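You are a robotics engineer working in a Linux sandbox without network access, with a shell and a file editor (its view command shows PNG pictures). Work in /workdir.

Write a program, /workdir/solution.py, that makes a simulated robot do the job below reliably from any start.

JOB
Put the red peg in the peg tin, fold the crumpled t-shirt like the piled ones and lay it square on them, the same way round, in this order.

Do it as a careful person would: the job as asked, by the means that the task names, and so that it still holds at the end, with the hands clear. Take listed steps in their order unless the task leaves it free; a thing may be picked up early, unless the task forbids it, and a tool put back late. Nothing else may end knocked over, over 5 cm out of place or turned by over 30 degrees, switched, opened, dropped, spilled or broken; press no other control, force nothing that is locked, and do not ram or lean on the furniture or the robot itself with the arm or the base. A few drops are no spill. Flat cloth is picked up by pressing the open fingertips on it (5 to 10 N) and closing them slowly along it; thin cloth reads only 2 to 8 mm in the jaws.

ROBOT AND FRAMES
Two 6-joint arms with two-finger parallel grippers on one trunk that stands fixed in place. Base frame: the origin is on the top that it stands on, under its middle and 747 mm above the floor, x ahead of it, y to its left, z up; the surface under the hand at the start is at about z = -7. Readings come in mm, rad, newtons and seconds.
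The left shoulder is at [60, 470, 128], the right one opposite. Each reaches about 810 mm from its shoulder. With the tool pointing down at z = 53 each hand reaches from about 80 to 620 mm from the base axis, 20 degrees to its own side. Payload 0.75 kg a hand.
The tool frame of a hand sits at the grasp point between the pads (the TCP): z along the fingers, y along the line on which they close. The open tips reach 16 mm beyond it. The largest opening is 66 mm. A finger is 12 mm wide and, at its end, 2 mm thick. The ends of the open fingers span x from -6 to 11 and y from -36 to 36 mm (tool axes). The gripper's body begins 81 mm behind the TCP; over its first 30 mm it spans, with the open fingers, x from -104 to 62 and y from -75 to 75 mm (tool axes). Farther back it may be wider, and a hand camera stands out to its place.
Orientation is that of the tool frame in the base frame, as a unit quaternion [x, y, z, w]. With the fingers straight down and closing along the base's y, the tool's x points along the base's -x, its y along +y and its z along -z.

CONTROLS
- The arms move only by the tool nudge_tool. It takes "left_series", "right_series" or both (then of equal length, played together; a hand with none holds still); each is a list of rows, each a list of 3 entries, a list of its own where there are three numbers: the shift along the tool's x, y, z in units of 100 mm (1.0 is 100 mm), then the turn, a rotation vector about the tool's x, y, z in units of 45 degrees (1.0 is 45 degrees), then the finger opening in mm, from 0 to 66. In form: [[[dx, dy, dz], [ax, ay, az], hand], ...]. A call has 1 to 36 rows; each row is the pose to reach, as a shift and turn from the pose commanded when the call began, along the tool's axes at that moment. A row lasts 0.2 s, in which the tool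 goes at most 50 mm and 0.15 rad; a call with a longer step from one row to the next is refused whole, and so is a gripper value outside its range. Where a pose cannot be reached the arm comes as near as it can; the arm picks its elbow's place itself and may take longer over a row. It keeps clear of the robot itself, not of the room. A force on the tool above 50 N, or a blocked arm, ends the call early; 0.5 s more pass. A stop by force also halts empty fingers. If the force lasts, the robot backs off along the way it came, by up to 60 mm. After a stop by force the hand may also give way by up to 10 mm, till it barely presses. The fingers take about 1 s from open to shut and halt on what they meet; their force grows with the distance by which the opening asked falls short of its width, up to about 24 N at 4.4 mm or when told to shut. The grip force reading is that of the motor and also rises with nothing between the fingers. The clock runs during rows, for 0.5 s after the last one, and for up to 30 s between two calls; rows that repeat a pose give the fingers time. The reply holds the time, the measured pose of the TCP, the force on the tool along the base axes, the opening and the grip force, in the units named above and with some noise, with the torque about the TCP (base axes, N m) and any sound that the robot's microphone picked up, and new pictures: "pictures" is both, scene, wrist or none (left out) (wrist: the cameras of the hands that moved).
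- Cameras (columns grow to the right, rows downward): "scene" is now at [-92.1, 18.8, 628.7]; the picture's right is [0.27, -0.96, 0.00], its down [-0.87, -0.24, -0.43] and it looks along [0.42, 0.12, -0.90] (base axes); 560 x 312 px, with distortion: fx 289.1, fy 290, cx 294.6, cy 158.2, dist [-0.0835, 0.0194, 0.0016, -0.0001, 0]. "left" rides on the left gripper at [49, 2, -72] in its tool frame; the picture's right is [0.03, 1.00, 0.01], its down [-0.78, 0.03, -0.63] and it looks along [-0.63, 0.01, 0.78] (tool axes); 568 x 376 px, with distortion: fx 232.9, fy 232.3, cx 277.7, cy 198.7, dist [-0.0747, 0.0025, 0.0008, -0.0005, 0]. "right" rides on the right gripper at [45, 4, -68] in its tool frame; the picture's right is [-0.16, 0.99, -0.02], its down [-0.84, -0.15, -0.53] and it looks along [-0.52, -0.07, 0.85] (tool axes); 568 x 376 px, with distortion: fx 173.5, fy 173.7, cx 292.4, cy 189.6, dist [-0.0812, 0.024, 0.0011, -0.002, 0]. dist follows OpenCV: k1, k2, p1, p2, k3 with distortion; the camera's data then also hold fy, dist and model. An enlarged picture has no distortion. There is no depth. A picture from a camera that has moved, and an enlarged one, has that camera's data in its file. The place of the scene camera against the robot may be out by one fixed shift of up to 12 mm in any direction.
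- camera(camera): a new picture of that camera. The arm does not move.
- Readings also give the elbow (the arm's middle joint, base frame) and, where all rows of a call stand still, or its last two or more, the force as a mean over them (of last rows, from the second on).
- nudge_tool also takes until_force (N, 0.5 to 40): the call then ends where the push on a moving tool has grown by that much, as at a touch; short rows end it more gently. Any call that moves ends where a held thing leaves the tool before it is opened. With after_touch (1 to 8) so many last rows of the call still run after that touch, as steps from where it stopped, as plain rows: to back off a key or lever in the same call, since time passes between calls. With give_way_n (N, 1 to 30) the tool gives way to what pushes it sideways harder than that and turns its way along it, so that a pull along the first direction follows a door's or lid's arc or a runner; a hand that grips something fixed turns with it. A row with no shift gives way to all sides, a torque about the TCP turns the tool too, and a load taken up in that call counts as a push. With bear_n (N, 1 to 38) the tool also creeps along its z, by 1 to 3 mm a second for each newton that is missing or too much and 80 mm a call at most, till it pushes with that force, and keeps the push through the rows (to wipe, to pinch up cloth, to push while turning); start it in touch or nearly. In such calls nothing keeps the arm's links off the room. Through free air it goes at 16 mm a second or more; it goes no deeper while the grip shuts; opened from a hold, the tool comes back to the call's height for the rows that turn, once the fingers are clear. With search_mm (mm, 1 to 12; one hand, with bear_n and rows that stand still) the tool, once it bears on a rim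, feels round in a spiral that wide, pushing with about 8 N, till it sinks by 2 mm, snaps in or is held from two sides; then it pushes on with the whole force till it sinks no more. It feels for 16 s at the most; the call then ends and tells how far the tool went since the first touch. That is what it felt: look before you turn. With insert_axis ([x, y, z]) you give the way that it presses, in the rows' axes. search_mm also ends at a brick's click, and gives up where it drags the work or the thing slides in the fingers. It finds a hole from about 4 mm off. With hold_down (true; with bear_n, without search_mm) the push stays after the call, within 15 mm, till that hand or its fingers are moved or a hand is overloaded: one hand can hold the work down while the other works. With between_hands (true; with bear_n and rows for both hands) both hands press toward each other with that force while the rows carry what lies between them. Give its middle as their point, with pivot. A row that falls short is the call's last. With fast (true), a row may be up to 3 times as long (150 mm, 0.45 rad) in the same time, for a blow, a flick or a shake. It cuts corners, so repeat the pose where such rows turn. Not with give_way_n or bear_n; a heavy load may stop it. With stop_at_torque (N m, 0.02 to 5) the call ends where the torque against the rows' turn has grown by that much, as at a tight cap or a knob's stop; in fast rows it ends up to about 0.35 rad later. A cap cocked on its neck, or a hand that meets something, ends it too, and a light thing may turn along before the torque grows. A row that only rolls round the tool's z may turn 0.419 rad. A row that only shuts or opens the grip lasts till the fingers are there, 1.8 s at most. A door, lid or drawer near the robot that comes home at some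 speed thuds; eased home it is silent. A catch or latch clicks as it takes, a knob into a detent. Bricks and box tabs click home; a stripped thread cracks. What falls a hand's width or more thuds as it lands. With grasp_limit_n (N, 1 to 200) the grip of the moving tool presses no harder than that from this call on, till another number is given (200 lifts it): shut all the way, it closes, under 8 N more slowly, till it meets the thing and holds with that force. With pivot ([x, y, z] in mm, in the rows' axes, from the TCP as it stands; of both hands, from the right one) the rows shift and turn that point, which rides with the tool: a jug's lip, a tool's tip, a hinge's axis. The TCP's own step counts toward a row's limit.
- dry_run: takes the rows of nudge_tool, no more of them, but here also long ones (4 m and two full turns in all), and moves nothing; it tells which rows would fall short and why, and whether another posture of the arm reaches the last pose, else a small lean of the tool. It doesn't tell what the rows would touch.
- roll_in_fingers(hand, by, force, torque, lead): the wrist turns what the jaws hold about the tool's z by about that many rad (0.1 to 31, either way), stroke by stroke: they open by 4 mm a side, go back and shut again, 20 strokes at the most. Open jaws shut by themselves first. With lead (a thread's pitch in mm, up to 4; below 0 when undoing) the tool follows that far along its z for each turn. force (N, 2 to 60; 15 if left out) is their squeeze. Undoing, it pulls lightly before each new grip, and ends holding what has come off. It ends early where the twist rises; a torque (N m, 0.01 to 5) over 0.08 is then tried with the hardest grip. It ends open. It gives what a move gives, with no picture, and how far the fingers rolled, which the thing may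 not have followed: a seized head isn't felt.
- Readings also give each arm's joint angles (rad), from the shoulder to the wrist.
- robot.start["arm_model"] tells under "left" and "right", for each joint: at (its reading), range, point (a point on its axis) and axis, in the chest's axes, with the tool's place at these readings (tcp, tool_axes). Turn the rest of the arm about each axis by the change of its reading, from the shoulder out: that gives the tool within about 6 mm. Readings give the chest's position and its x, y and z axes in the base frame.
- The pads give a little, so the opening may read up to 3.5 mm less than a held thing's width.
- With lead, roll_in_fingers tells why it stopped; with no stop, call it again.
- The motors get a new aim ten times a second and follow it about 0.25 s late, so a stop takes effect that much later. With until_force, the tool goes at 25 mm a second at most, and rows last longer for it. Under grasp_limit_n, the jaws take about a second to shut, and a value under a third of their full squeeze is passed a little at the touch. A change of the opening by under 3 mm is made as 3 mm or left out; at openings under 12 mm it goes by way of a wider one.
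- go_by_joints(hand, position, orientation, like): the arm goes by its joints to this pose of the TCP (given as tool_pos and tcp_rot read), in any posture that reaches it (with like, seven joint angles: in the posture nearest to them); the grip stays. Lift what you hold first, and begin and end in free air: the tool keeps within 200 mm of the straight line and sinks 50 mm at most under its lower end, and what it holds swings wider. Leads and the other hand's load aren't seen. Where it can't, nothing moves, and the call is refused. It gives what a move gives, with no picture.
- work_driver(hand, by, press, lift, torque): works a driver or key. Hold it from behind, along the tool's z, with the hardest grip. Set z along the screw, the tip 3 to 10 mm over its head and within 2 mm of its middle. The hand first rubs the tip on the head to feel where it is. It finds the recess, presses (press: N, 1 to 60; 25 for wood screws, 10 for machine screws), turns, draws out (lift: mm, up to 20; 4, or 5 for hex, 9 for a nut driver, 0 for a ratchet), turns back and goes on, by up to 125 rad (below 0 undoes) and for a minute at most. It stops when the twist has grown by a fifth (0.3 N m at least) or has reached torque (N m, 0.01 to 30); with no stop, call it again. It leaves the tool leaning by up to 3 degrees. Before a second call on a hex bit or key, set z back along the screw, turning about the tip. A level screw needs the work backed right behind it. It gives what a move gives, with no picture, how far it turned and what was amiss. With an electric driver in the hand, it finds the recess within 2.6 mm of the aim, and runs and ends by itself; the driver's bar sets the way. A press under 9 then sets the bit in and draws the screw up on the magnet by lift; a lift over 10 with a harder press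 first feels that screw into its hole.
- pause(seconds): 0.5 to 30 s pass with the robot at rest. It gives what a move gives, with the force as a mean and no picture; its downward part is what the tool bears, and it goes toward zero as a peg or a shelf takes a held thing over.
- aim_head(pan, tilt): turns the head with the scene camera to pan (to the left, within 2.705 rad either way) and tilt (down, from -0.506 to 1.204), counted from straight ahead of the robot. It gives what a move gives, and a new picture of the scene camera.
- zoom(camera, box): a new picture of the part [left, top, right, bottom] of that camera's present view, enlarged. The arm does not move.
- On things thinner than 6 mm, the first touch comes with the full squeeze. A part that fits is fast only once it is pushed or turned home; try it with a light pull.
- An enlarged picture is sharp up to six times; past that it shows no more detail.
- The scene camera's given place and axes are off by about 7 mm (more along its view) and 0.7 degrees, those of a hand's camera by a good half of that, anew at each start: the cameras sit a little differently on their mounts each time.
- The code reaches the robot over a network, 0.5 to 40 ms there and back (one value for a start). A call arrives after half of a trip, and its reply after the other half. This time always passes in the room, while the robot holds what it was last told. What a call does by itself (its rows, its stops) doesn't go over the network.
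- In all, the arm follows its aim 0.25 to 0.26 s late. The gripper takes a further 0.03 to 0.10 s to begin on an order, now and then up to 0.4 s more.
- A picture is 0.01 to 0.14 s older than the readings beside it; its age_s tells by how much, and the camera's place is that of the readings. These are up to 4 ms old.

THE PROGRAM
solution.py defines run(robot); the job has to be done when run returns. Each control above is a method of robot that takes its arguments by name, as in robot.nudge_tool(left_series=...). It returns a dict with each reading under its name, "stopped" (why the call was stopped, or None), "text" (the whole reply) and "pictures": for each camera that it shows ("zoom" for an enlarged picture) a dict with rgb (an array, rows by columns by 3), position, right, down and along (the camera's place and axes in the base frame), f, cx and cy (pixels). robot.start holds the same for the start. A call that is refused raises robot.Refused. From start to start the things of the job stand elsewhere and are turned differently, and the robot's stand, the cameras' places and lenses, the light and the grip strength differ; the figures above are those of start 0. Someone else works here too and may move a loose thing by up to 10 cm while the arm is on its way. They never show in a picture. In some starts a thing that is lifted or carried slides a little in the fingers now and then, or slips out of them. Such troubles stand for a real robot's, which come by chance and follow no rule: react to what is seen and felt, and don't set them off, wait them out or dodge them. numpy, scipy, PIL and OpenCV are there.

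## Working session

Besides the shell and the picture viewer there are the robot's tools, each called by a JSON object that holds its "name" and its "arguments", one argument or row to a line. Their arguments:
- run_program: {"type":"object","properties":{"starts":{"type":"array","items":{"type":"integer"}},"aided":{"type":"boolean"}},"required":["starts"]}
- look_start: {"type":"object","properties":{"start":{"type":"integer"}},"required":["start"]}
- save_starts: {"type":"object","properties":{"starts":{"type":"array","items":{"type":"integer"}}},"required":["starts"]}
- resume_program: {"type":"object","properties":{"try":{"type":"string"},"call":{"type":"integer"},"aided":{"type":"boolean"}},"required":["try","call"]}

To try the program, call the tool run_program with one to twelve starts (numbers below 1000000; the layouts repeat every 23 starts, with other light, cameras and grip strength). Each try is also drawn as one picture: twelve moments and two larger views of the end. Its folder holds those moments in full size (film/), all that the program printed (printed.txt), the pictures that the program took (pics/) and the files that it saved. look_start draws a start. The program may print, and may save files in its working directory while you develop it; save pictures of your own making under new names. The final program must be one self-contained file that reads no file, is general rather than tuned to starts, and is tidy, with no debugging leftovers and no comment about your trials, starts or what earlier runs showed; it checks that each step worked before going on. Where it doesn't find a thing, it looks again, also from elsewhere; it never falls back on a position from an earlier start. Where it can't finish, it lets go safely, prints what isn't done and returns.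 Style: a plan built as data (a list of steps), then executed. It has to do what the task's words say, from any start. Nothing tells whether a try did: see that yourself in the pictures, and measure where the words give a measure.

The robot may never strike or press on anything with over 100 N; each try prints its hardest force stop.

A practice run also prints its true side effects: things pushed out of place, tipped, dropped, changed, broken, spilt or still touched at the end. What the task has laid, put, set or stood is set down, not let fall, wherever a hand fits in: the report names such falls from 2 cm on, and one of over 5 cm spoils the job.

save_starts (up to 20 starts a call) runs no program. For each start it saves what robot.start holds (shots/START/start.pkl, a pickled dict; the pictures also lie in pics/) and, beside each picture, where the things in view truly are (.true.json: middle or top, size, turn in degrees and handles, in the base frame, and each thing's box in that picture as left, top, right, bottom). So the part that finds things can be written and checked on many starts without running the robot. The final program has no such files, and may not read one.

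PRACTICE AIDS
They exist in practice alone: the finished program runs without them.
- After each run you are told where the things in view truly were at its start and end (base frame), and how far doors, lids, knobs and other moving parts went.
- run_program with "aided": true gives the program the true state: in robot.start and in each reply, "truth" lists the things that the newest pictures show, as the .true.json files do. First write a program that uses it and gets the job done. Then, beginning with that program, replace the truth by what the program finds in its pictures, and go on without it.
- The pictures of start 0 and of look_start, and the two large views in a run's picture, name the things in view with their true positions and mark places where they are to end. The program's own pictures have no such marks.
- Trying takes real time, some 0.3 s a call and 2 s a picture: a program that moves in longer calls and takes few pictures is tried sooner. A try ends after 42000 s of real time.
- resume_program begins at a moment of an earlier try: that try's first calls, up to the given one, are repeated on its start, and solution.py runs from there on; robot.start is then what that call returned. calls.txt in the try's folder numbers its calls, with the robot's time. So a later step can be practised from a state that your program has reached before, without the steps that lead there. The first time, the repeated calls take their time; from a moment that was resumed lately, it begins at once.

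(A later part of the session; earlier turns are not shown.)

```bash
cd /workdir && wc -l src/*.py dev/*.py
```

```text
    8 src/00_head.py
  184 src/10_motion.py
  106 src/20_camera.py
  146 src/30_things.py
  205 src/40_job.py
  106 src/50_spread.py
  175 src/60_fold.py
   66 dev/dbg.py
  111 dev/dbg0.py
   13 dev/e1.py
   23 dev/e10.py
   30 dev/e11.py
   23 dev/e12.py
    5 dev/e2.py
   13 dev/e3.py
   27 dev/e4.py
   20 dev/e5.py
   14 dev/e6.py
   14 dev/e7.py
   22 dev/e8.py
   18 dev/e9.py
   17 dev/f1.py
    5 dev/f2.py
  129 dev/lib0.py
 1480 total
```

```bash
cd /workdir && cat src/00_head.py src/10_motion.py src/20_camera.py
```

```text
"""Put the red peg in its tin, fold the crumpled t-shirt and lay it on the pile."""

from collections import namedtuple

import cv2
import numpy as np
from scipy.optimize import least_squares
from scipy.spatial.transform import Rotation


# ---------------------------------------------------------------- geometry

HANDS = ("left", "right")
SIDE = {"left": 1.0, "right": -1.0}
UP = np.array([0.0, 0.0, 1.0])
FINGERS_DOWN = Rotation.from_quat([0, 1, 0, 0])
TIP = 16.0  # from the TCP to the fingertips
WIDE = 66.0  # largest opening
ROW_S = 0.2
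SPRING_LEVER = 540.0  # at this distance from the shoulder the arm gives 1 mm to a newton


class Trouble(Exception):
    """A step did not work."""


def vec(*values):
    return np.array(values, float)


def unit(v):
    v = np.asarray(v, float)
    return v / max(np.linalg.norm(v), 1e-9)


def at(xy, z):
    return vec(xy[0], xy[1], z)


def heading(v):
    return np.degrees(np.arctan2(v[1], v[0]))


def direction(degrees):
    return vec(np.cos(np.radians(degrees)), np.sin(np.radians(degrees)))


def wrap(degrees, period=360.0):
    return (degrees + period / 2) % period - period / 2


def turn(yaw):
    return Rotation.from_euler("z", yaw, degrees=True)


def pointing(yaw, lean=0.0, toward=None):
    """Fingers down, closing across the heading `yaw`, with the tips leaned to the heading `toward`."""
    d = direction(yaw if toward is None else toward)
    tilt = Rotation.from_rotvec(np.radians(lean) * vec(d[1], -d[0], 0))
    return tilt * turn(yaw) * FINGERS_DOWN


# ---------------------------------------------------------------- arms

Way = namedtuple("Way", "tip rot opening", defaults=(None, None, None))
Posture = namedtuple("Posture", "stretch roll bend spin")


class Arms:
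    """Moves the fingertips through poses given in the base frame."""

    def __init__(self, robot):
        self.robot = robot
        self.reading = robot.start
        self.shoulder, self.links, self.aim = {}, {}, {}
        self.offset = {hand: np.zeros(3) for hand in HANDS}
        for hand in HANDS:
            model = robot.start["arm_model"][hand]
            chain = np.array([model["point"][i] for i in (1, 3, 5)] + [model["tcp"]])
            self.shoulder[hand] = chain[0] + robot.start["chest position"]
            self.links[hand] = np.linalg.norm(np.diff(chain, axis=0), axis=1)
            self.aim[hand] = Way(self.tip(hand), self.rot(hand), min(self.opening(hand), WIDE))

    def rot(self, hand):
        return Rotation.from_quat(self.reading[hand + "_tcp_rot"])

    def tip(self, hand):
        return self.reading[hand + "_tool_pos"] + TIP * self.rot(hand).apply(UP) + self.offset[hand]

    def correct(self, hand, shift):
        """Take note that the fingertips lie this far from where they are read."""
        self.offset[hand] = self.offset[hand] + shift
        self.aim[hand] = self.aim[hand]._replace(tip=self.aim[hand].tip + shift)

    def opening(self, hand):
        return self.reading[hand + "_opening"]

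    def bearing(self, hand, point):
        """Heading from the shoulder to a point."""
        return heading(np.asarray(point[:2]) - self.shoulder[hand][:2])

    def posture(self, hand, tip, rot):
        """Stretch of the arm (1 is straight) and its wrist angles in a pose, elbow up."""
        upper, fore, palm = self.links[hand]
        _, across, along = rot.as_matrix().T
        wrist = tip - (palm + TIP) * along - self.shoulder[hand]
        span = np.linalg.norm(wrist)
        out = unit(at(wrist, 0))
        hinge = np.cross(UP, out)
        rise = np.arcsin(wrist[2] / span) + np.arccos(
            np.clip((upper**2 + span**2 - fore**2) / (2 * upper * span), -1, 1))
        forearm = unit(wrist - upper * (np.cos(rise) * out + np.sin(rise) * UP))
        axis = unit(np.cross(forearm, along))
        return Posture(span / (upper + fore),
                       np.arctan2(np.cross(hinge, axis) @ forearm, hinge @ axis),
                       np.arccos(np.clip(forearm @ along, -1, 1)),
                       np.arctan2(np.cross(axis, across) @ along, axis @ across))

    def reaches(self, hand, tip, rot):
        p = self.posture(hand, tip, rot)
        return p.stretch < 0.965 and abs(p.roll) < 2.4 and 0.3 < p.bend < 2.05 and abs(p.spin) < 2.8

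    def leaning(self, hand, tip, yaw=None, least=0.0):
        """The pose with the smallest lean away from the shoulder that reaches `tip`."""
        tip = np.asarray(tip, float)
        toward = self.bearing(hand, tip)
        for lean in np.arange(least, 100, 2.0):
            rot = pointing(toward if yaw is None else yaw, lean, toward)
            if self.reaches(hand, tip, rot):
                return Way(tip, rot)
        raise Trouble(f"the {hand} hand cannot reach {np.round(tip)}")

    def move(self, ways, speed=220.0, **options):
        """Go through waypoints ({hand: Way or list of Ways}); unset fields stay as they are."""
        ways = {h: w if isinstance(w, list) else [w] for h, w in ways.items()}
        now = {h: self.aim[h] for h in ways}
        rows = []
        for leg in zip(*ways.values()):
            goal = {h: Way(*(old if new is None else new for old, new in zip(now[h], w)))
                    for h, w in zip(ways, leg)}
            shift = {h: goal[h].tip - now[h].tip for h in ways}
            twist = {h: (goal[h].rot * now[h].rot.inv()).as_rotvec() for h in ways}
            count = max(1, *(int(np.ceil(max(np.linalg.norm(shift[h]) / (speed * ROW_S),
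                                             np.linalg.norm(twist[h]) / 0.145))) for h in ways))
            rows += [{h: Way(now[h].tip + part * shift[h],
                             Rotation.from_rotvec(part * twist[h]) * now[h].rot, goal[h].opening)
                      for h in ways} for part in np.arange(1, count + 1) / count]
            now = rows[-1]
        for first in range(0, len(rows), 36):
            if not self.play(rows[first:first + 36], **options):
                return False
        return True

    def play(self, rows, **options):
        """One call of nudge_tool; True if it ran to its end."""
        series = {}
        for hand in rows[0]:
            back = self.aim[hand].rot.inv()
            series[hand + "_series"] = [
                [((back.apply(w.tip - self.aim[hand].tip - TIP * w.rot.apply(UP)) + TIP * UP) / 100).tolist(),
                 ((back * w.rot).as_rotvec() / (np.pi / 4)).tolist(), float(w.opening)]
                for w in (row[hand] for row in rows)]
        self.reading = self.robot.nudge_tool(**series, **options)
        text = self.reading["text"]
        whole = not self.reading["stopped"] and "out of reach" not in text
        for hand, last in rows[-1].items():
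            if whole:
                self.aim[hand] = last
            elif "on the row's line" in text:
                start = self.aim[hand].tip
                line = unit(last.tip - start)
                self.aim[hand] = last._replace(tip=start + line * ((self.tip(hand) - start) @ line))
            else:
                self.aim[hand] = Way(self.tip(hand), self.rot(hand), last.opening)
        return whole

    def grip(self, hands, opening):
        self.move({h: Way(opening=opening) for h in hands})

    def lag(self, hand):
        """How far the fingertips rest from where they were sent."""
        return self.tip(hand) - self.aim[hand].tip

    def bear(self, hand, rows=7, slide=np.zeros(3), force=5.0):
        """Creep down until the hand presses with this force, sliding on the way if asked."""
        start = self.aim[hand]
        self.play([{hand: start._replace(tip=start.tip + slide * (i + 1) / rows)} for i in range(rows)],
                  bear_n=force, insert_axis=start.rot.inv().apply(-UP).tolist())
        lever = np.linalg.norm((self.tip(hand) - self.shoulder[hand])[:2])
        sunk = self.reading[hand + "_contact_force"][2] * (lever / SPRING_LEVER) ** 2
        self.aim[hand] = self.aim[hand]._replace(tip=at(self.aim[hand].tip, self.tip(hand)[2] - sunk))


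# ---------------------------------------------------------------- cameras

class Picture:
    """A picture with its camera; `error` shifts (mm) and turns (rad) the camera in its own axes."""

    def __init__(self, data, error=np.zeros(6)):
        self.data, self.rgb = data, data["rgb"]
        axes = np.array([data["right"], data["down"], data["along"]], float).T
        self.position = data["position"] + axes @ error[:3]
        self.axes = axes @ Rotation.from_rotvec(error[3:6]).as_matrix()
        self.focal = vec(data["f"], data.get("fy", data["f"]))
        self.centre = vec(data["cx"], data["cy"])
        self.radial = data.get("dist", (0, 0))[:2]

    def bulge(self, flat):
        r2 = np.minimum((flat**2).sum(-1, keepdims=True), 5.0)
        return 1 + self.radial[0] * r2 + self.radial[1] * r2**2

    def project(self, points):
        local = (points - self.position) @ self.axes
        flat = local[..., :2] / np.maximum(local[..., 2:], 1.0)
        return self.centre + self.focal * flat * self.bulge(flat)

    def ray(self, pixels):
        flat = seen = (pixels - self.centre) / self.focal
        for _ in range(8):
            flat = seen / self.bulge(flat)
        return flat @ self.axes[:, :2].T + self.axes[:, 2]

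    def on_level(self, pixels, z):
        """Where (x, y) the rays of these pixels meet the level `z`."""
        ray = self.ray(pixels)
        return self.position[:2] + ray[..., :2] * (z - self.position[2]) / np.minimum(ray[..., 2:], -1e-3)


def find_fingertips(picture, tip, rot):
    """The pixel where the dark wedge of the shut fingers ends, and how well it fits (0 to 1)."""
    _, across, along = rot.as_matrix().T

    def wedge(length, margin=0):
        half = 1.5 + 0.48 * length
        outline = tip + np.array([1.5 * across, half * across - length * along,
                                  -half * across - length * along, -1.5 * across])
        pixels = picture.project(outline) - picture.project(tip) + 100
        mask = cv2.fillPoly(np.zeros((201, 201), np.uint8), [np.round(pixels * 16).astype(np.int32)], 1, shift=4)
        return cv2.dilate(mask, disc(margin)) > 0

    red = channels(picture)[0]
    dark, light = np.percentile(red, (4, 70))
    finger = np.clip(2 * (light - red) / max(light - dark, 0.1) - 0.5, 0, 1)
    inner, ring = wedge(28), wedge(22, 12) & ~wedge(60)
    _, fit, _, pixel = cv2.minMaxLoc(cv2.filter2D(finger, -1, inner / inner.sum() - ring / ring.sum()))
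    return vec(*pixel), fit


def channels(picture):
    """Logarithms of red, green and blue, whose differences do not change with the light."""
    return cv2.split(np.log(cv2.GaussianBlur(picture.rgb.astype(np.float32), (0, 0), 0.8) + 8))


def disc(radius):
    return cv2.getStructuringElement(cv2.MORPH_ELLIPSE, (2 * radius + 1,) * 2)


def patches(mask):
    """Outer outlines (column, row) of the patches of a mask, largest first."""
    found = cv2.findContours(mask.astype(np.uint8), cv2.RETR_EXTERNAL, cv2.CHAIN_APPROX_NONE)[0]
    return [c[:, 0] for c in sorted(found, key=cv2.contourArea, reverse=True)]


def filled(shape, outlines):
    return cv2.fillPoly(np.zeros(shape, np.uint8), outlines, 1)


def area(outline):
    return cv2.contourArea(outline.astype(np.float32))


def depth_in(outline, point):
    """How far a point lies inside an outline; below 0 outside."""
    return cv2.pointPolygonTest(outline.astype(np.float32), (float(point[0]), float(point[1])), True)


class Box(namedtuple("Box", "centre yaw length width", defaults=(0.0, 0.0))):
    """A rectangle on the table; its own axes run along `yaw` and to the left of it."""

    @classmethod
    def around(cls, outline):
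        centre, (a, b), angle = cv2.minAreaRect(outline.astype(np.float32))
        return cls(vec(*centre), wrap(angle if a >= b else angle + 90, 180), max(a, b), min(a, b))

    @property
    def axes(self):
        return np.array([direction(self.yaw), direction(self.yaw + 90)])

    @property
    def outline(self):
        return self.centre + vec((1, 1), (-1, 1), (-1, -1), (1, -1)) * (self.length / 2, self.width / 2) @ self.axes

    def point(self, along, across):
        return self.centre + vec(along, across) @ self.axes

    def local(self, points):
        return (points - self.centre) @ self.axes.T
```

```bash
cd /workdir && cat src/50_spread.py src/60_fold.py dev/f2.py dev/dbg.py
```

```text
# ---------------------------------------------------------------- steps: spreading the shirt

LENGTH, HALF_BODY, HALF_SPAN = 455.0, 156.0, 235.0  # of the spread shirt
SLEEVE_U, SHOULDER_U = 115.0, 25.0  # from the collar's tips toward the hem
COLLAR_X = 90.0
WORK_REGION = ((30, -220), (600, 390))


def other(hand):
    return HANDS[1 - HANDS.index(hand)]


def see_shirt(job, *heights, region=WORK_REGION):
    view = job.view(region)
    outlines = loose_cloth(view, job.pile, *heights)
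    top(view, traceback.extract_stack()[-2].name, lines=outlines)  # DEV
    if not outlines:
        raise Trouble("cannot see the shirt")
    return outlines


def plan_lanes(job):
    """Choose where the shirt is spread and where it is folded: clear of other things, in reach of both hands."""
    job.pile = job.seek("the pile", find_pile, TABLE)
    job.pile = find_pile(job.view(around(job.pile.centre, 165))) or job.pile
    job.tin = job.seek("the peg tin", find_tin, PEG_REGION)
    things = [(job.tin.outline, 3.0), (job.pile.outline, 2.0)] + [(job.basket, 1.0)] * (job.basket is not None)

    def best(places, widths):
        border = [(u, side * np.interp(u, places, widths)) for u in range(30, 460, 12) for side in (-1, 1)]

        def cost(lane):
            points = [lane.point(*uv) for uv in border]
            overlap = sum(weight * max(0, *(depth_in(thing, p) + 8 for p in points)) for thing, weight in things)
            return overlap + 0.6 * abs(lane.yaw) + 0.25 * abs(lane.point(SLEEVE_U, 0)[1] - 45)

        return min((Box(vec(COLLAR_X, y), yaw) for y in range(10, 200, 5) for yaw in (0, 4, 8, 12)), key=cost)

    job.lane = best((30, 90, 175, 195), (110, HALF_SPAN, HALF_SPAN - 25, HALF_BODY + 12))
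    job.fold_lane = best((0, 460), (120, 120))
    log('lanes', job.lane, job.fold_lane)  # DEV


def level_grip(job, hand, xy, yaw, opening):
    """A pose whose fingertips close level with the table, across `yaw`, leaning as little as will do."""
    for lean in sorted(range(-44, 45, 4), key=abs):
        if all(job.arms.reaches(hand, job.above(xy, z), pointing(yaw, lean)) for z in (-5, 70)):
            return Way(job.above(xy, 0), pointing(yaw, lean), opening)
    return Way(job.above(xy, 0), job.arms.leaning(hand, job.above(xy, 70)).rot, opening)


def both_hands(job, half, path):
    """Ways for two hands that stay `half` either side of the lane, through (x, height, least lean)."""
    return {h: [job.arms.leaning(h, job.above(job.lane.point(x - COLLAR_X, SIDE[h] * half), z), yaw, lean)
                for x, z, lean, yaw in path] for h in HANDS}


def take_sleeves(job):
    """Lift the heap by the tip that sticks out most; the opposite sleeve then trails on the table."""
    arms = job.arms
    heap = see_shirt(job, 8, region=TABLE)[0]
    middle = heap.mean(0)
    tip = max(tips_of(heap), key=lambda t: np.linalg.norm(t.point - middle) + 20 * t.outward @ unit((350, 0) - middle))
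    job.pinch({"left": level_grip(job, "left", tip.point - 25 * tip.outward, heading(tip.outward), 40)})
    yaw = V.get('twist', 0)
    job.carry({"left": [arms.leaning("left", job.above(tip.point + (20, 20), 150), heading(tip.outward)),
                        arms.leaning("left", (300, 120, 370), -30, 30), arms.leaning("left", (400, 100, 520), yaw, 50),
                        arms.leaning("left", (415, 100, 465), yaw, 50), arms.leaning("left", (500, 110, 330), yaw, 45)]})
    tips = [t for t in tips_of(see_shirt(job, 8, region=((200, -80), (560, 300)))[0], 60) if t.point[0] < 470]
    tip = max(tips, key=lambda t: t.point @ direction(155))
    spot = tip.point - 24 * tip.outward
    log('tips', tips, spot)  # DEV
    job.pinch({"right": level_grip(job, "right", spot, np.clip(heading(-tip.outward), 20, 90), 40)})


def lay_by_sleeves(job):
    """Stretch the shirt between its sleeves and draw it onto the table, so that its hem lies flat."""
    ways = both_hands(job, 200, [(540, 375, 45, None), (470, 280, 30, None), (345, 140, 10, None),
                                 (260, 60, 0, None), (190, 50, 0, None)])
    job.carry(ways)
    job.arms.grip(HANDS, 40)
    job.park()


def lay_by_hem(job):
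    """Lift the shirt by the corners of its hem and lay it out flat, collar toward the robot."""
    arms, lane = job.arms, job.lane
    shape = Shape(see_shirt(job, 3)[:1], lane)
    corners = {h: lane.point(*vec(*shape.corner(h)) * (1, SIDE[h])) for h in HANDS}
    hem = corners["left"] - corners["right"]
    log('hem', corners, np.linalg.norm(hem))  # DEV
    if not 270 < np.linalg.norm(hem) < 350:
        raise Trouble("the hem does not lie open")
    yaw = heading(hem) - 90
    job.pinch({h: level_grip(job, h, Box(corners[h], yaw).point(-17, -SIDE[h] * 18), yaw, 34) for h in HANDS})
    a = lane.yaw
    if V.get('dip'):
        job.carry(both_hands(job, 124, [(440, 255, 20, a), (340, 477, 60, a), (290, 400, 50, a), (120, 225, 10, a), (75, 477, 55, a)]))
    else:
        job.carry(both_hands(job, 124, [(400, 255, 10, a), (230, 477, 55, a), (75, 477, 55, a)]))
    job.carry(both_hands(job, 124, [(112, 417, 50, a), (280, 207, 10, a), (450, 57, 0, a), (525, 14, 0, a)]))
    arms.grip(HANDS, 22)
    arms.move({h: Way(arms.aim[h].tip + at(SIDE[h] * 28 * lane.axes[1], 4)) for h in HANDS})
    job.park()
    job.shirt = lane


# ---------------------------------------------------------------- steps: folding

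HALF_FOLDED = 90.0
STRIP_REGION = ((30, -130), (600, 290))


def find_collar(outlines, frame):
    """The point midway between the two tips of the collar."""
    points = Shape(outlines, frame).points
    points = points[(points[:, 0] < points[:, 0].min() + 45) & (np.abs(points[:, 1]) < 125)]

    def tips(v):
        return [points[np.argmin(points[:, 0] + 0.5 * np.abs(points[:, 1] - v - side * 53))] for side in (-1, 1)]

    def blunt(v):
        return sum(t[0] + 0.5 * abs(t[1] - v - side * 53) for side, t in zip((-1, 1), tips(v)))

    return frame.point(*np.mean(tips(min(range(-60, 61, 2), key=blunt)), axis=0))


def align(job, outlines, middle=lambda left, right: (left - right) / 2, waist=360):
    """Lay the shirt's frame through its collar and its waist, whose middle is found from its two sides."""
    frame = job.shirt._replace(centre=find_collar(outlines, job.shirt))
    shape = Shape(outlines, frame)
    v = middle(*(shape.side(h, waist - 40, waist + 40) for h in HANDS))
    job.shirt = frame._replace(yaw=frame.yaw + heading((waist, v)))
    profile(job, Shape(outlines, job.shirt))  # DEV
    return Shape(outlines, job.shirt)


def over_shirt(job, hand, path, yaw, least=0.0):
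    """Ways through (u, v, height) of the shirt's frame."""
    return [job.arms.leaning(hand, job.above(job.shirt.point(u, v), z), yaw, least) for u, v, z in path]


def fold_side(job, side):
    """One hand at the hem's corner, the other at the sleeve, lay one side over the back."""
    arms, s = job.arms, SIDE[side]
    outlines = see_shirt(job, 4)
    shape = align(job, outlines) if side == "right" else align(job, outlines, lambda left, right: HALF_FOLDED - right)
    shirt, inset, bite = job.shirt, V.get('inset', 12), 30
    hem_u, hem_out = shape.corner(side)
    out = shape.side(side, SLEEVE_U - 15, SLEEVE_U + 15) - inset
    while not arms.reaches(other(side), job.above(shirt.point(SLEEVE_U, s * out), 0),
                           pointing(arms.bearing(other(side), shirt.point(SLEEVE_U, s * out)), 46)) and out > 170:
        out -= 5
    spots = {side: (hem_u - 18, hem_out - inset), other(side): (SLEEVE_U, out)}
    grips = {h: level_grip(job, h, shirt.point(u, s * v), shirt.yaw, bite) for h, (u, v) in spots.items()}
    yaws = {h: heading(grips[h].rot.apply((0, 1, 0))) - 90 for h in HANDS}
    log('spots', spots, yaws)  # DEV
    job.pinch(grips)
    if side == "right" and shirt.local(job.fold_lane.point(SLEEVE_U, 0))[1] < -15:
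        half = shape.side("left", 320, 400)
        job.shirt = Box(job.fold_lane.point(job.fold_lane.local(shirt.centre)[0], 0), job.fold_lane.yaw)
        job.carry({h: [arms.leaning(h, job.above(shirt.point(u, s * (v - 25)), 75), yaws[h])]
                   + over_shirt(job, h, [(u, s * (v - 38), 75)], yaws[h]) for h, (u, v) in spots.items()})
        align(job, see_shirt(job, 4), lambda left, right: left - half, 390)
        spots = {h: (job.shirt.local(arms.tip(h)[:2])[0], v) for h, (u, v) in spots.items()}
    paths = {}
    for hand, (u, v) in spots.items():
        cloth = v - bite / 2
        landing = 2 * HALF_FOLDED - cloth + 9
        crest = min(landing + 70, 75)
        paths[hand] = [(u, s * crest, cloth - crest + 16), (u + 6 * (hand != side), s * landing, 16)]
    job.carry({h: over_shirt(job, h, path, yaws[h]) for h, path in paths.items()}, speed=150)
    profile(job, Shape(see_shirt(job, 7, region=STRIP_REGION), job.shirt))  # DEV
    arms.grip(HANDS, 18)
    arms.move({h: over_shirt(job, h, [(u, v - s * V.get('wipe', 28), z + 2), (u, v - s * 32, 90)], yaws[h])
               for h, (_, (u, v, z)) in paths.items()}, speed=150)
    job.park()


def fold_right(job):
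    fold_side(job, "right")


def fold_left(job):
    fold_side(job, "left")


def fold_in_half(job):
    """Pinch the corners of the hem and lay it on the shoulders."""
    arms = job.arms
    shape = align(job, see_shirt(job, 7, region=STRIP_REGION))
    shirt, bite = job.shirt, 36
    spots = {h: (vec(*shape.corner(h)) - (15, 18)) * (1, SIDE[h]) for h in HANDS}
    yaws = {h: arms.bearing(h, shirt.point(*spots[h])) - SIDE[h] * 15 for h in HANDS}
    job.pinch({h: level_grip(job, h, shirt.point(*spots[h]), yaws[h], bite) for h in HANDS})
    half = (spots["left"][1] - spots["right"][1]) / 2
    cloth = (spots["left"][0] + spots["right"][0] - bite) / 2
    landing = SHOULDER_U + bite - 4
    crease = (cloth + landing - 17) / 2
    log('half', spots, crease)  # DEV
    job.shirt = Box(shirt.point(max(175 - shirt.centre[0], 0), 0), shirt.yaw)

    def ways(path):
        return {h: [over_shirt(job, h, [(u, SIDE[h] * half, z)], job.shirt.yaw - SIDE[h] * yaw, 20)[0]
                    for u, z, yaw in path] for h in HANDS}

    job.carry(ways([(cloth - 50, 120, 60), (crease, cloth - crease + 5, 75), (landing + 60, 135, 90), (landing + 8, 50, 90)]))
    outlines = see_shirt(job, 6, region=around(job.shirt.point(115, 0), 190))
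    job.shirt = job.shirt._replace(centre=find_collar(outlines, job.shirt))
    log('landing', job.shirt)  # DEV
    job.carry({h: w[0]._replace(tip=w[0].tip - arms.lag(h)) for h, w in ways([(landing, 22, 90)]).items()})
    arms.grip(HANDS, 22)
    arms.move(ways([(landing - V.get('wipe', 28), 22, 90), (landing - 28, 100, 90)]), speed=150)
    job.park()


def side_grip(hand, yaw, slant, lean, flip):
    """Fingers leaned in from the side; `slant` swings them ahead, and `flip` (0 to 180) turns the jaws over."""
    return pointing(yaw - SIDE[hand] * (90 - slant), lean) * turn(SIDE[hand] * (90 - flip))


def scoop(job, edges, opening, depth):
    """Slide each hand's lower finger under a side of the cloth ({hand: (xy, rot)}) and shut it."""
    arms = job.arms
    inward = {h: -SIDE[h] * at(job.shirt.axes[1], 0) for h in edges}
    across = {h: rot.apply((0, 1, 0)) * np.sign(rot.apply((0, 1, 0))[2]) for h, (_, rot) in edges.items()}
    job.hover({h: Way(job.above(xy, 0) + across[h] * opening / 2 - 14 * inward[h], rot, opening)
               for h, (xy, rot) in edges.items()}, 10)
    for hand in edges:
        arms.bear(hand, force=4)
        arms.bear(hand, int((14 + depth) / 2.5), (14 + depth) * inward[hand], 3)
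        if V.get('rake'):
            start = arms.aim[hand]
            arms.play([{hand: Way(start.tip - UP * across[hand][2] * (opening - w) / 2, start.rot, w)}
                       for w in np.arange(opening - 4, 20, -4)], bear_n=3, insert_axis=start.rot.inv().apply(-UP).tolist())
    arms.grip(edges, 0)


def hold_ways(job, frame, half, path):
    """Ways for two side grips through (u, height, slant, lean, flip)."""
    return {h: [Way(job.above(frame.point(u, SIDE[h] * half), z), side_grip(h, frame.yaw, *angles))
                for u, z, *angles in path] for h in HANDS}


def lay_on_pile(job):
    """Take the packet by its shoulders, all layers, and turn it face up onto the pile."""
    arms = job.arms
    region = around(job.shirt.point(115, 0), 190)
    shape = align(job, see_shirt(job, 6, 16, region=region), waist=160)
    shirt = job.shirt
    grip_u, slant, lean = V.get('grip_u', 45), V.get('slant', 50), V.get('lean', 38)
    length = shape.end(1, -60, 60)
    scoop(job, {h: (shirt.point(grip_u, SIDE[h] * shape.side(h, 40, 90, 70)), side_grip(h, 0, slant, lean, 0)) for h in HANDS},
          60, V.get('depth', 22))
    see_shirt(job, 6, 16, region=region)  # DEV
    job.check_hold(HANDS, 3)
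    half = np.linalg.norm(arms.tip("left") - arms.tip("right")) / 2 + V.get('spread', 0)
    grip = shirt.local((arms.tip("left") + arms.tip("right"))[:2] / 2)
    log('grip', grip, half, length)  # DEV
    job.carry(hold_ways(job, shirt, half, [(grip[0] + 15, 90, slant * 0.85, 32, 25), (grip[0] + 50, 180, slant * 0.5, 35, 60), (grip[0] + 60, 280, 0, 42, 90)]))
    pile = job.pile._replace(yaw=wrap(job.pile.yaw, 180))
    radius, rear = length - grip[0], -length / 2
    # (along the pile, height, flip, left slant and lean, right slant and lean)
    path = [(215 - pile.centre[0], 290, 95, (-5, 55), (-25, 30)), (60 - pile.centre[0], 285, 105, (-30, 60), (-55, 32)),
            (rear, 270, 120, (-50, 64), (-65, 42)), (rear + 2, PILE_HEIGHT + radius - 8, 125, (-50, 64), (-65, 45))]
    for a, flip, left, right in ((65, 135, (-42, 60), (-65, 45)), (40, 150, (-36, 55), (-62, 44)),
                                 (18, 165, (-32, 50), (-58, 42)), (0, 175, (-30, 46), (-55, 42))):
        path.append((rear + radius * direction(a)[0], PILE_HEIGHT + 22 + (radius - 24) * direction(a)[1], flip, left, right))
    ways = {h: [Way(job.above(pile.point(u, SIDE[h] * half + grip[1]), z), side_grip(h, 0, *angles[k], flip))
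                for u, z, flip, *angles in path] for k, h in enumerate(HANDS)}
    job.carry({h: w[:4] for h, w in ways.items()})
    top(job.view(around(pile.centre, 190)), 'down', 45, lines=[pile.outline])  # DEV
    job.carry({h: w[4:] for h, w in ways.items()})
    top(job.view(around(pile.centre, 190)), 'laid', 60, lines=[pile.outline])  # DEV
    arms.grip(HANDS, 22)
    arms.move({h: [Way(arms.aim[h].tip + at(-d * unit(arms.aim[h].rot.apply(UP)[:2]), z)) for d, z in ((34, 4), (45, 50))]
               for h in HANDS}, speed=120)
    arms.move({h: arms.leaning(h, job.above(pile.point(260 - pile.centre[0], SIDE[h] * 130), 190)) for h in HANDS})
    job.park()
    top(job.view(around(pile.centre, 190)), 'final', 60, lines=[pile.outline])  # DEV
VAR={0:dict(inset=6),1:dict(inset=6,rake=1,depth=10),2:dict(dip=1,inset=6,slant=60,lean=42),4:dict(inset=14,rake=1,depth=10),5:dict(inset=14,wipe=4),8:dict(dip=1,inset=14,rake=1,depth=10,slant=60,lean=42),
9:dict(inset=6,wipe=4,slant=60,lean=42),12:dict(inset=14),16:dict(dip=1,inset=6,wipe=4),17:dict(dip=1,inset=14,rake=1,depth=10),18:dict(inset=10),19:dict(inset=10,rake=1,depth=10,slant=60,lean=42)}
def run(robot):
    V.update(VAR.get(START,{}));log(V)
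    J=begin(robot);go(J,calibrate,stow_peg,plan_lanes,take_sleeves,lay_by_sleeves,lay_by_hem,fold_right,fold_left,fold_in_half,lay_on_pile)

import os,time,pickle,glob,traceback
np.set_printoptions(precision=1,suppress=True,linewidth=200)
T0=time.time();LOG=open('log.txt','w');TRUTH={};NCALL=[0];REC=[];JOB=[None];NS=[0]
START=int(os.getcwd().split('start')[-1].split('_')[0])
def log(*a): print(*a,file=LOG,flush=True)
class Spy:
    def __init__(s,r):
        s.r=r;s.Refused=r.Refused;s.start=r.start;s.note(r.start)
    def note(s,r):
        for t in r.get('truth',[]):
            if 'centre' in t: TRUTH[t['name']+('2' if t['name'].startswith('folded') and t['centre'][2]<16 else '')]=t
    def __getattr__(s,n):
        def f(**k):
            r=getattr(s.r,n)(**k);NCALL[0]+=1;s.note(r);J=JOB[0]
            if n in('nudge_tool','go_by_joints') and J:
                hs=[h for h in HANDS if h+'_series' in k or k.get('hand')==h];old=J.arms.reading;J.arms.reading=r
                ex=[l[:110] for l in r['text'].split('\n') if not l.startswith(('left_','right_','chest','head','t:','left joints','right joints','stops so'))]
                st=[f.name for f in traceback.extract_stack()[:-1] if f.name not in('play','move','<module>','run','go','_run_code','_run_module_code','run_path','_run_module_as_main')]
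                log(f"#{NCALL[0]} t={r['t']}",'>'.join(st[-2:]),*[f"{h[0]}{J.arms.tip(h).round().astype(int)} o{r[h+'_opening']} F{np.round(r[h+'_contact_force']).astype(int)}" for h in hs],ex or '');J.arms.reading=old
            return r
        return f
def shirt(): return TRUTH.get('green t-shirt')
def tshirt(msg=''):
    t=shirt()
    if t: log('   shirt',msg,np.array(t['own_corners']+[t['neck']]).astype(int).tolist(),t['lies_open'],t['top_z'])
def keep(name,obj):
    NS[0]+=1;pickle.dump((obj,dict(TRUTH),state(JOB[0])),open(f'k_{NS[0]:02d}_{name}.pkl','wb'))
def top(v,name,z=3,lines=(),pts=()):
    im=v.above(v.picture.rgb[:,:,::-1],z).astype('uint8');px=lambda q:np.round((np.asarray(q)[...,:2]-v.low)/GRID).astype('int32')[...,::-1]
    for a in range(-100,700,100):
        for c in range(-400,500,100): cv2.circle(im,px(vec(a,c)).tolist(),2 if a==300 or c==0 else 1,(255,255,0),-1)
    t=shirt()
    for q in (t['own_corners']+[t['neck']] if t else ()): cv2.circle(im,px(q).tolist(),2,(0,0,255),-1)
    for l in lines: cv2.polylines(im,[px(l)],True,(0,255,255),1)
    for q in pts: cv2.circle(im,px(q).tolist(),3,(255,0,255),1)
    keep(name,(v.picture.data,(v.low,v.xy[-1,-1]+1)));cv2.imwrite(f'top_{NS[0]:02d}_{name}.png',im[::-1,::-1]);tshirt(name)
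def state(J):
    A=J.arms
    return ({k:(('Box',tuple(v)) if isinstance(v,Box) else v) for k,v in J.__dict__.items() if k not in('robot','arms')},{h:tuple(w) for h,w in A.aim.items()},A.offset,{k:v for k,v in A.reading.items() if k not in('pictures','truth')},NCALL[0])
def mark(J,name):
    J.arms.reading=J.robot.pause(seconds=0.5);r=J.arms.reading
    pickle.dump(state(J),open('/workdir/aims/s%d_%.0f_%d.pkl'%(START,r['t']*10,time.time()*1000),'wb'));log(f'== {name}: resume at call {NCALL[0]} t={r["t"]} real={time.time()-T0:.0f}')
def begin(robot):
    robot=Spy(robot);r=robot.start
    if 'arm_model' not in r: r['arm_model']=pickle.load(open('/workdir/shots/0/start.pkl','rb'))['arm_model']
    J=JOB[0]=Job(robot)
    for f in sorted(glob.glob('/workdir/aims/s%d_*'%START),key=os.path.getmtime) if r['t']>0 else ():
        d,aim,off,q,n=pickle.load(open(f,'rb'))
        if abs(q['t']-r['t'])<0.35 and all(np.abs(np.array(q[h+'_tool_pos'])-r[h+'_tool_pos']).max()<1.5 for h in HANDS):
            J.__dict__.update({k:(Box(*v[1]) if isinstance(v,tuple) and len(v)==2 and isinstance(v[0],str) else v) for k,v in d.items()});J.arms.aim={h:Way(*w) for h,w in aim.items()};J.arms.offset=off;NCALL[0]=n;log('restored',n)
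    return J
def go(J,*steps):
    for s in steps:
        for i in range(3):
            try: s(J);break
            except Trouble as e:
                print('TROUBLE',s.__name__,e);log('TROUBLE',s.__name__,e);mark(J,'trouble')
                if i==2 or max(J.arms.tip(h)[2] for h in HANDS)>40: return False
                J.arms.grip(HANDS,30);J.park()
        mark(J,s.__name__)
    return True
V={}
def profile(job,shape):
    r=lambda x:int(round(x)) if np.isfinite(x) else -1
    log('   prof',np.round(job.shirt.centre),round(job.shirt.yaw,1),*[h[0]+str([r(shape.side(h,u,u+30)) for u in range(30,int(shape.points[:,0].max())-25,30)]) for h in HANDS],'end',[r(shape.end(1,v-20,v+20)) for v in (55,0,-55)])
```

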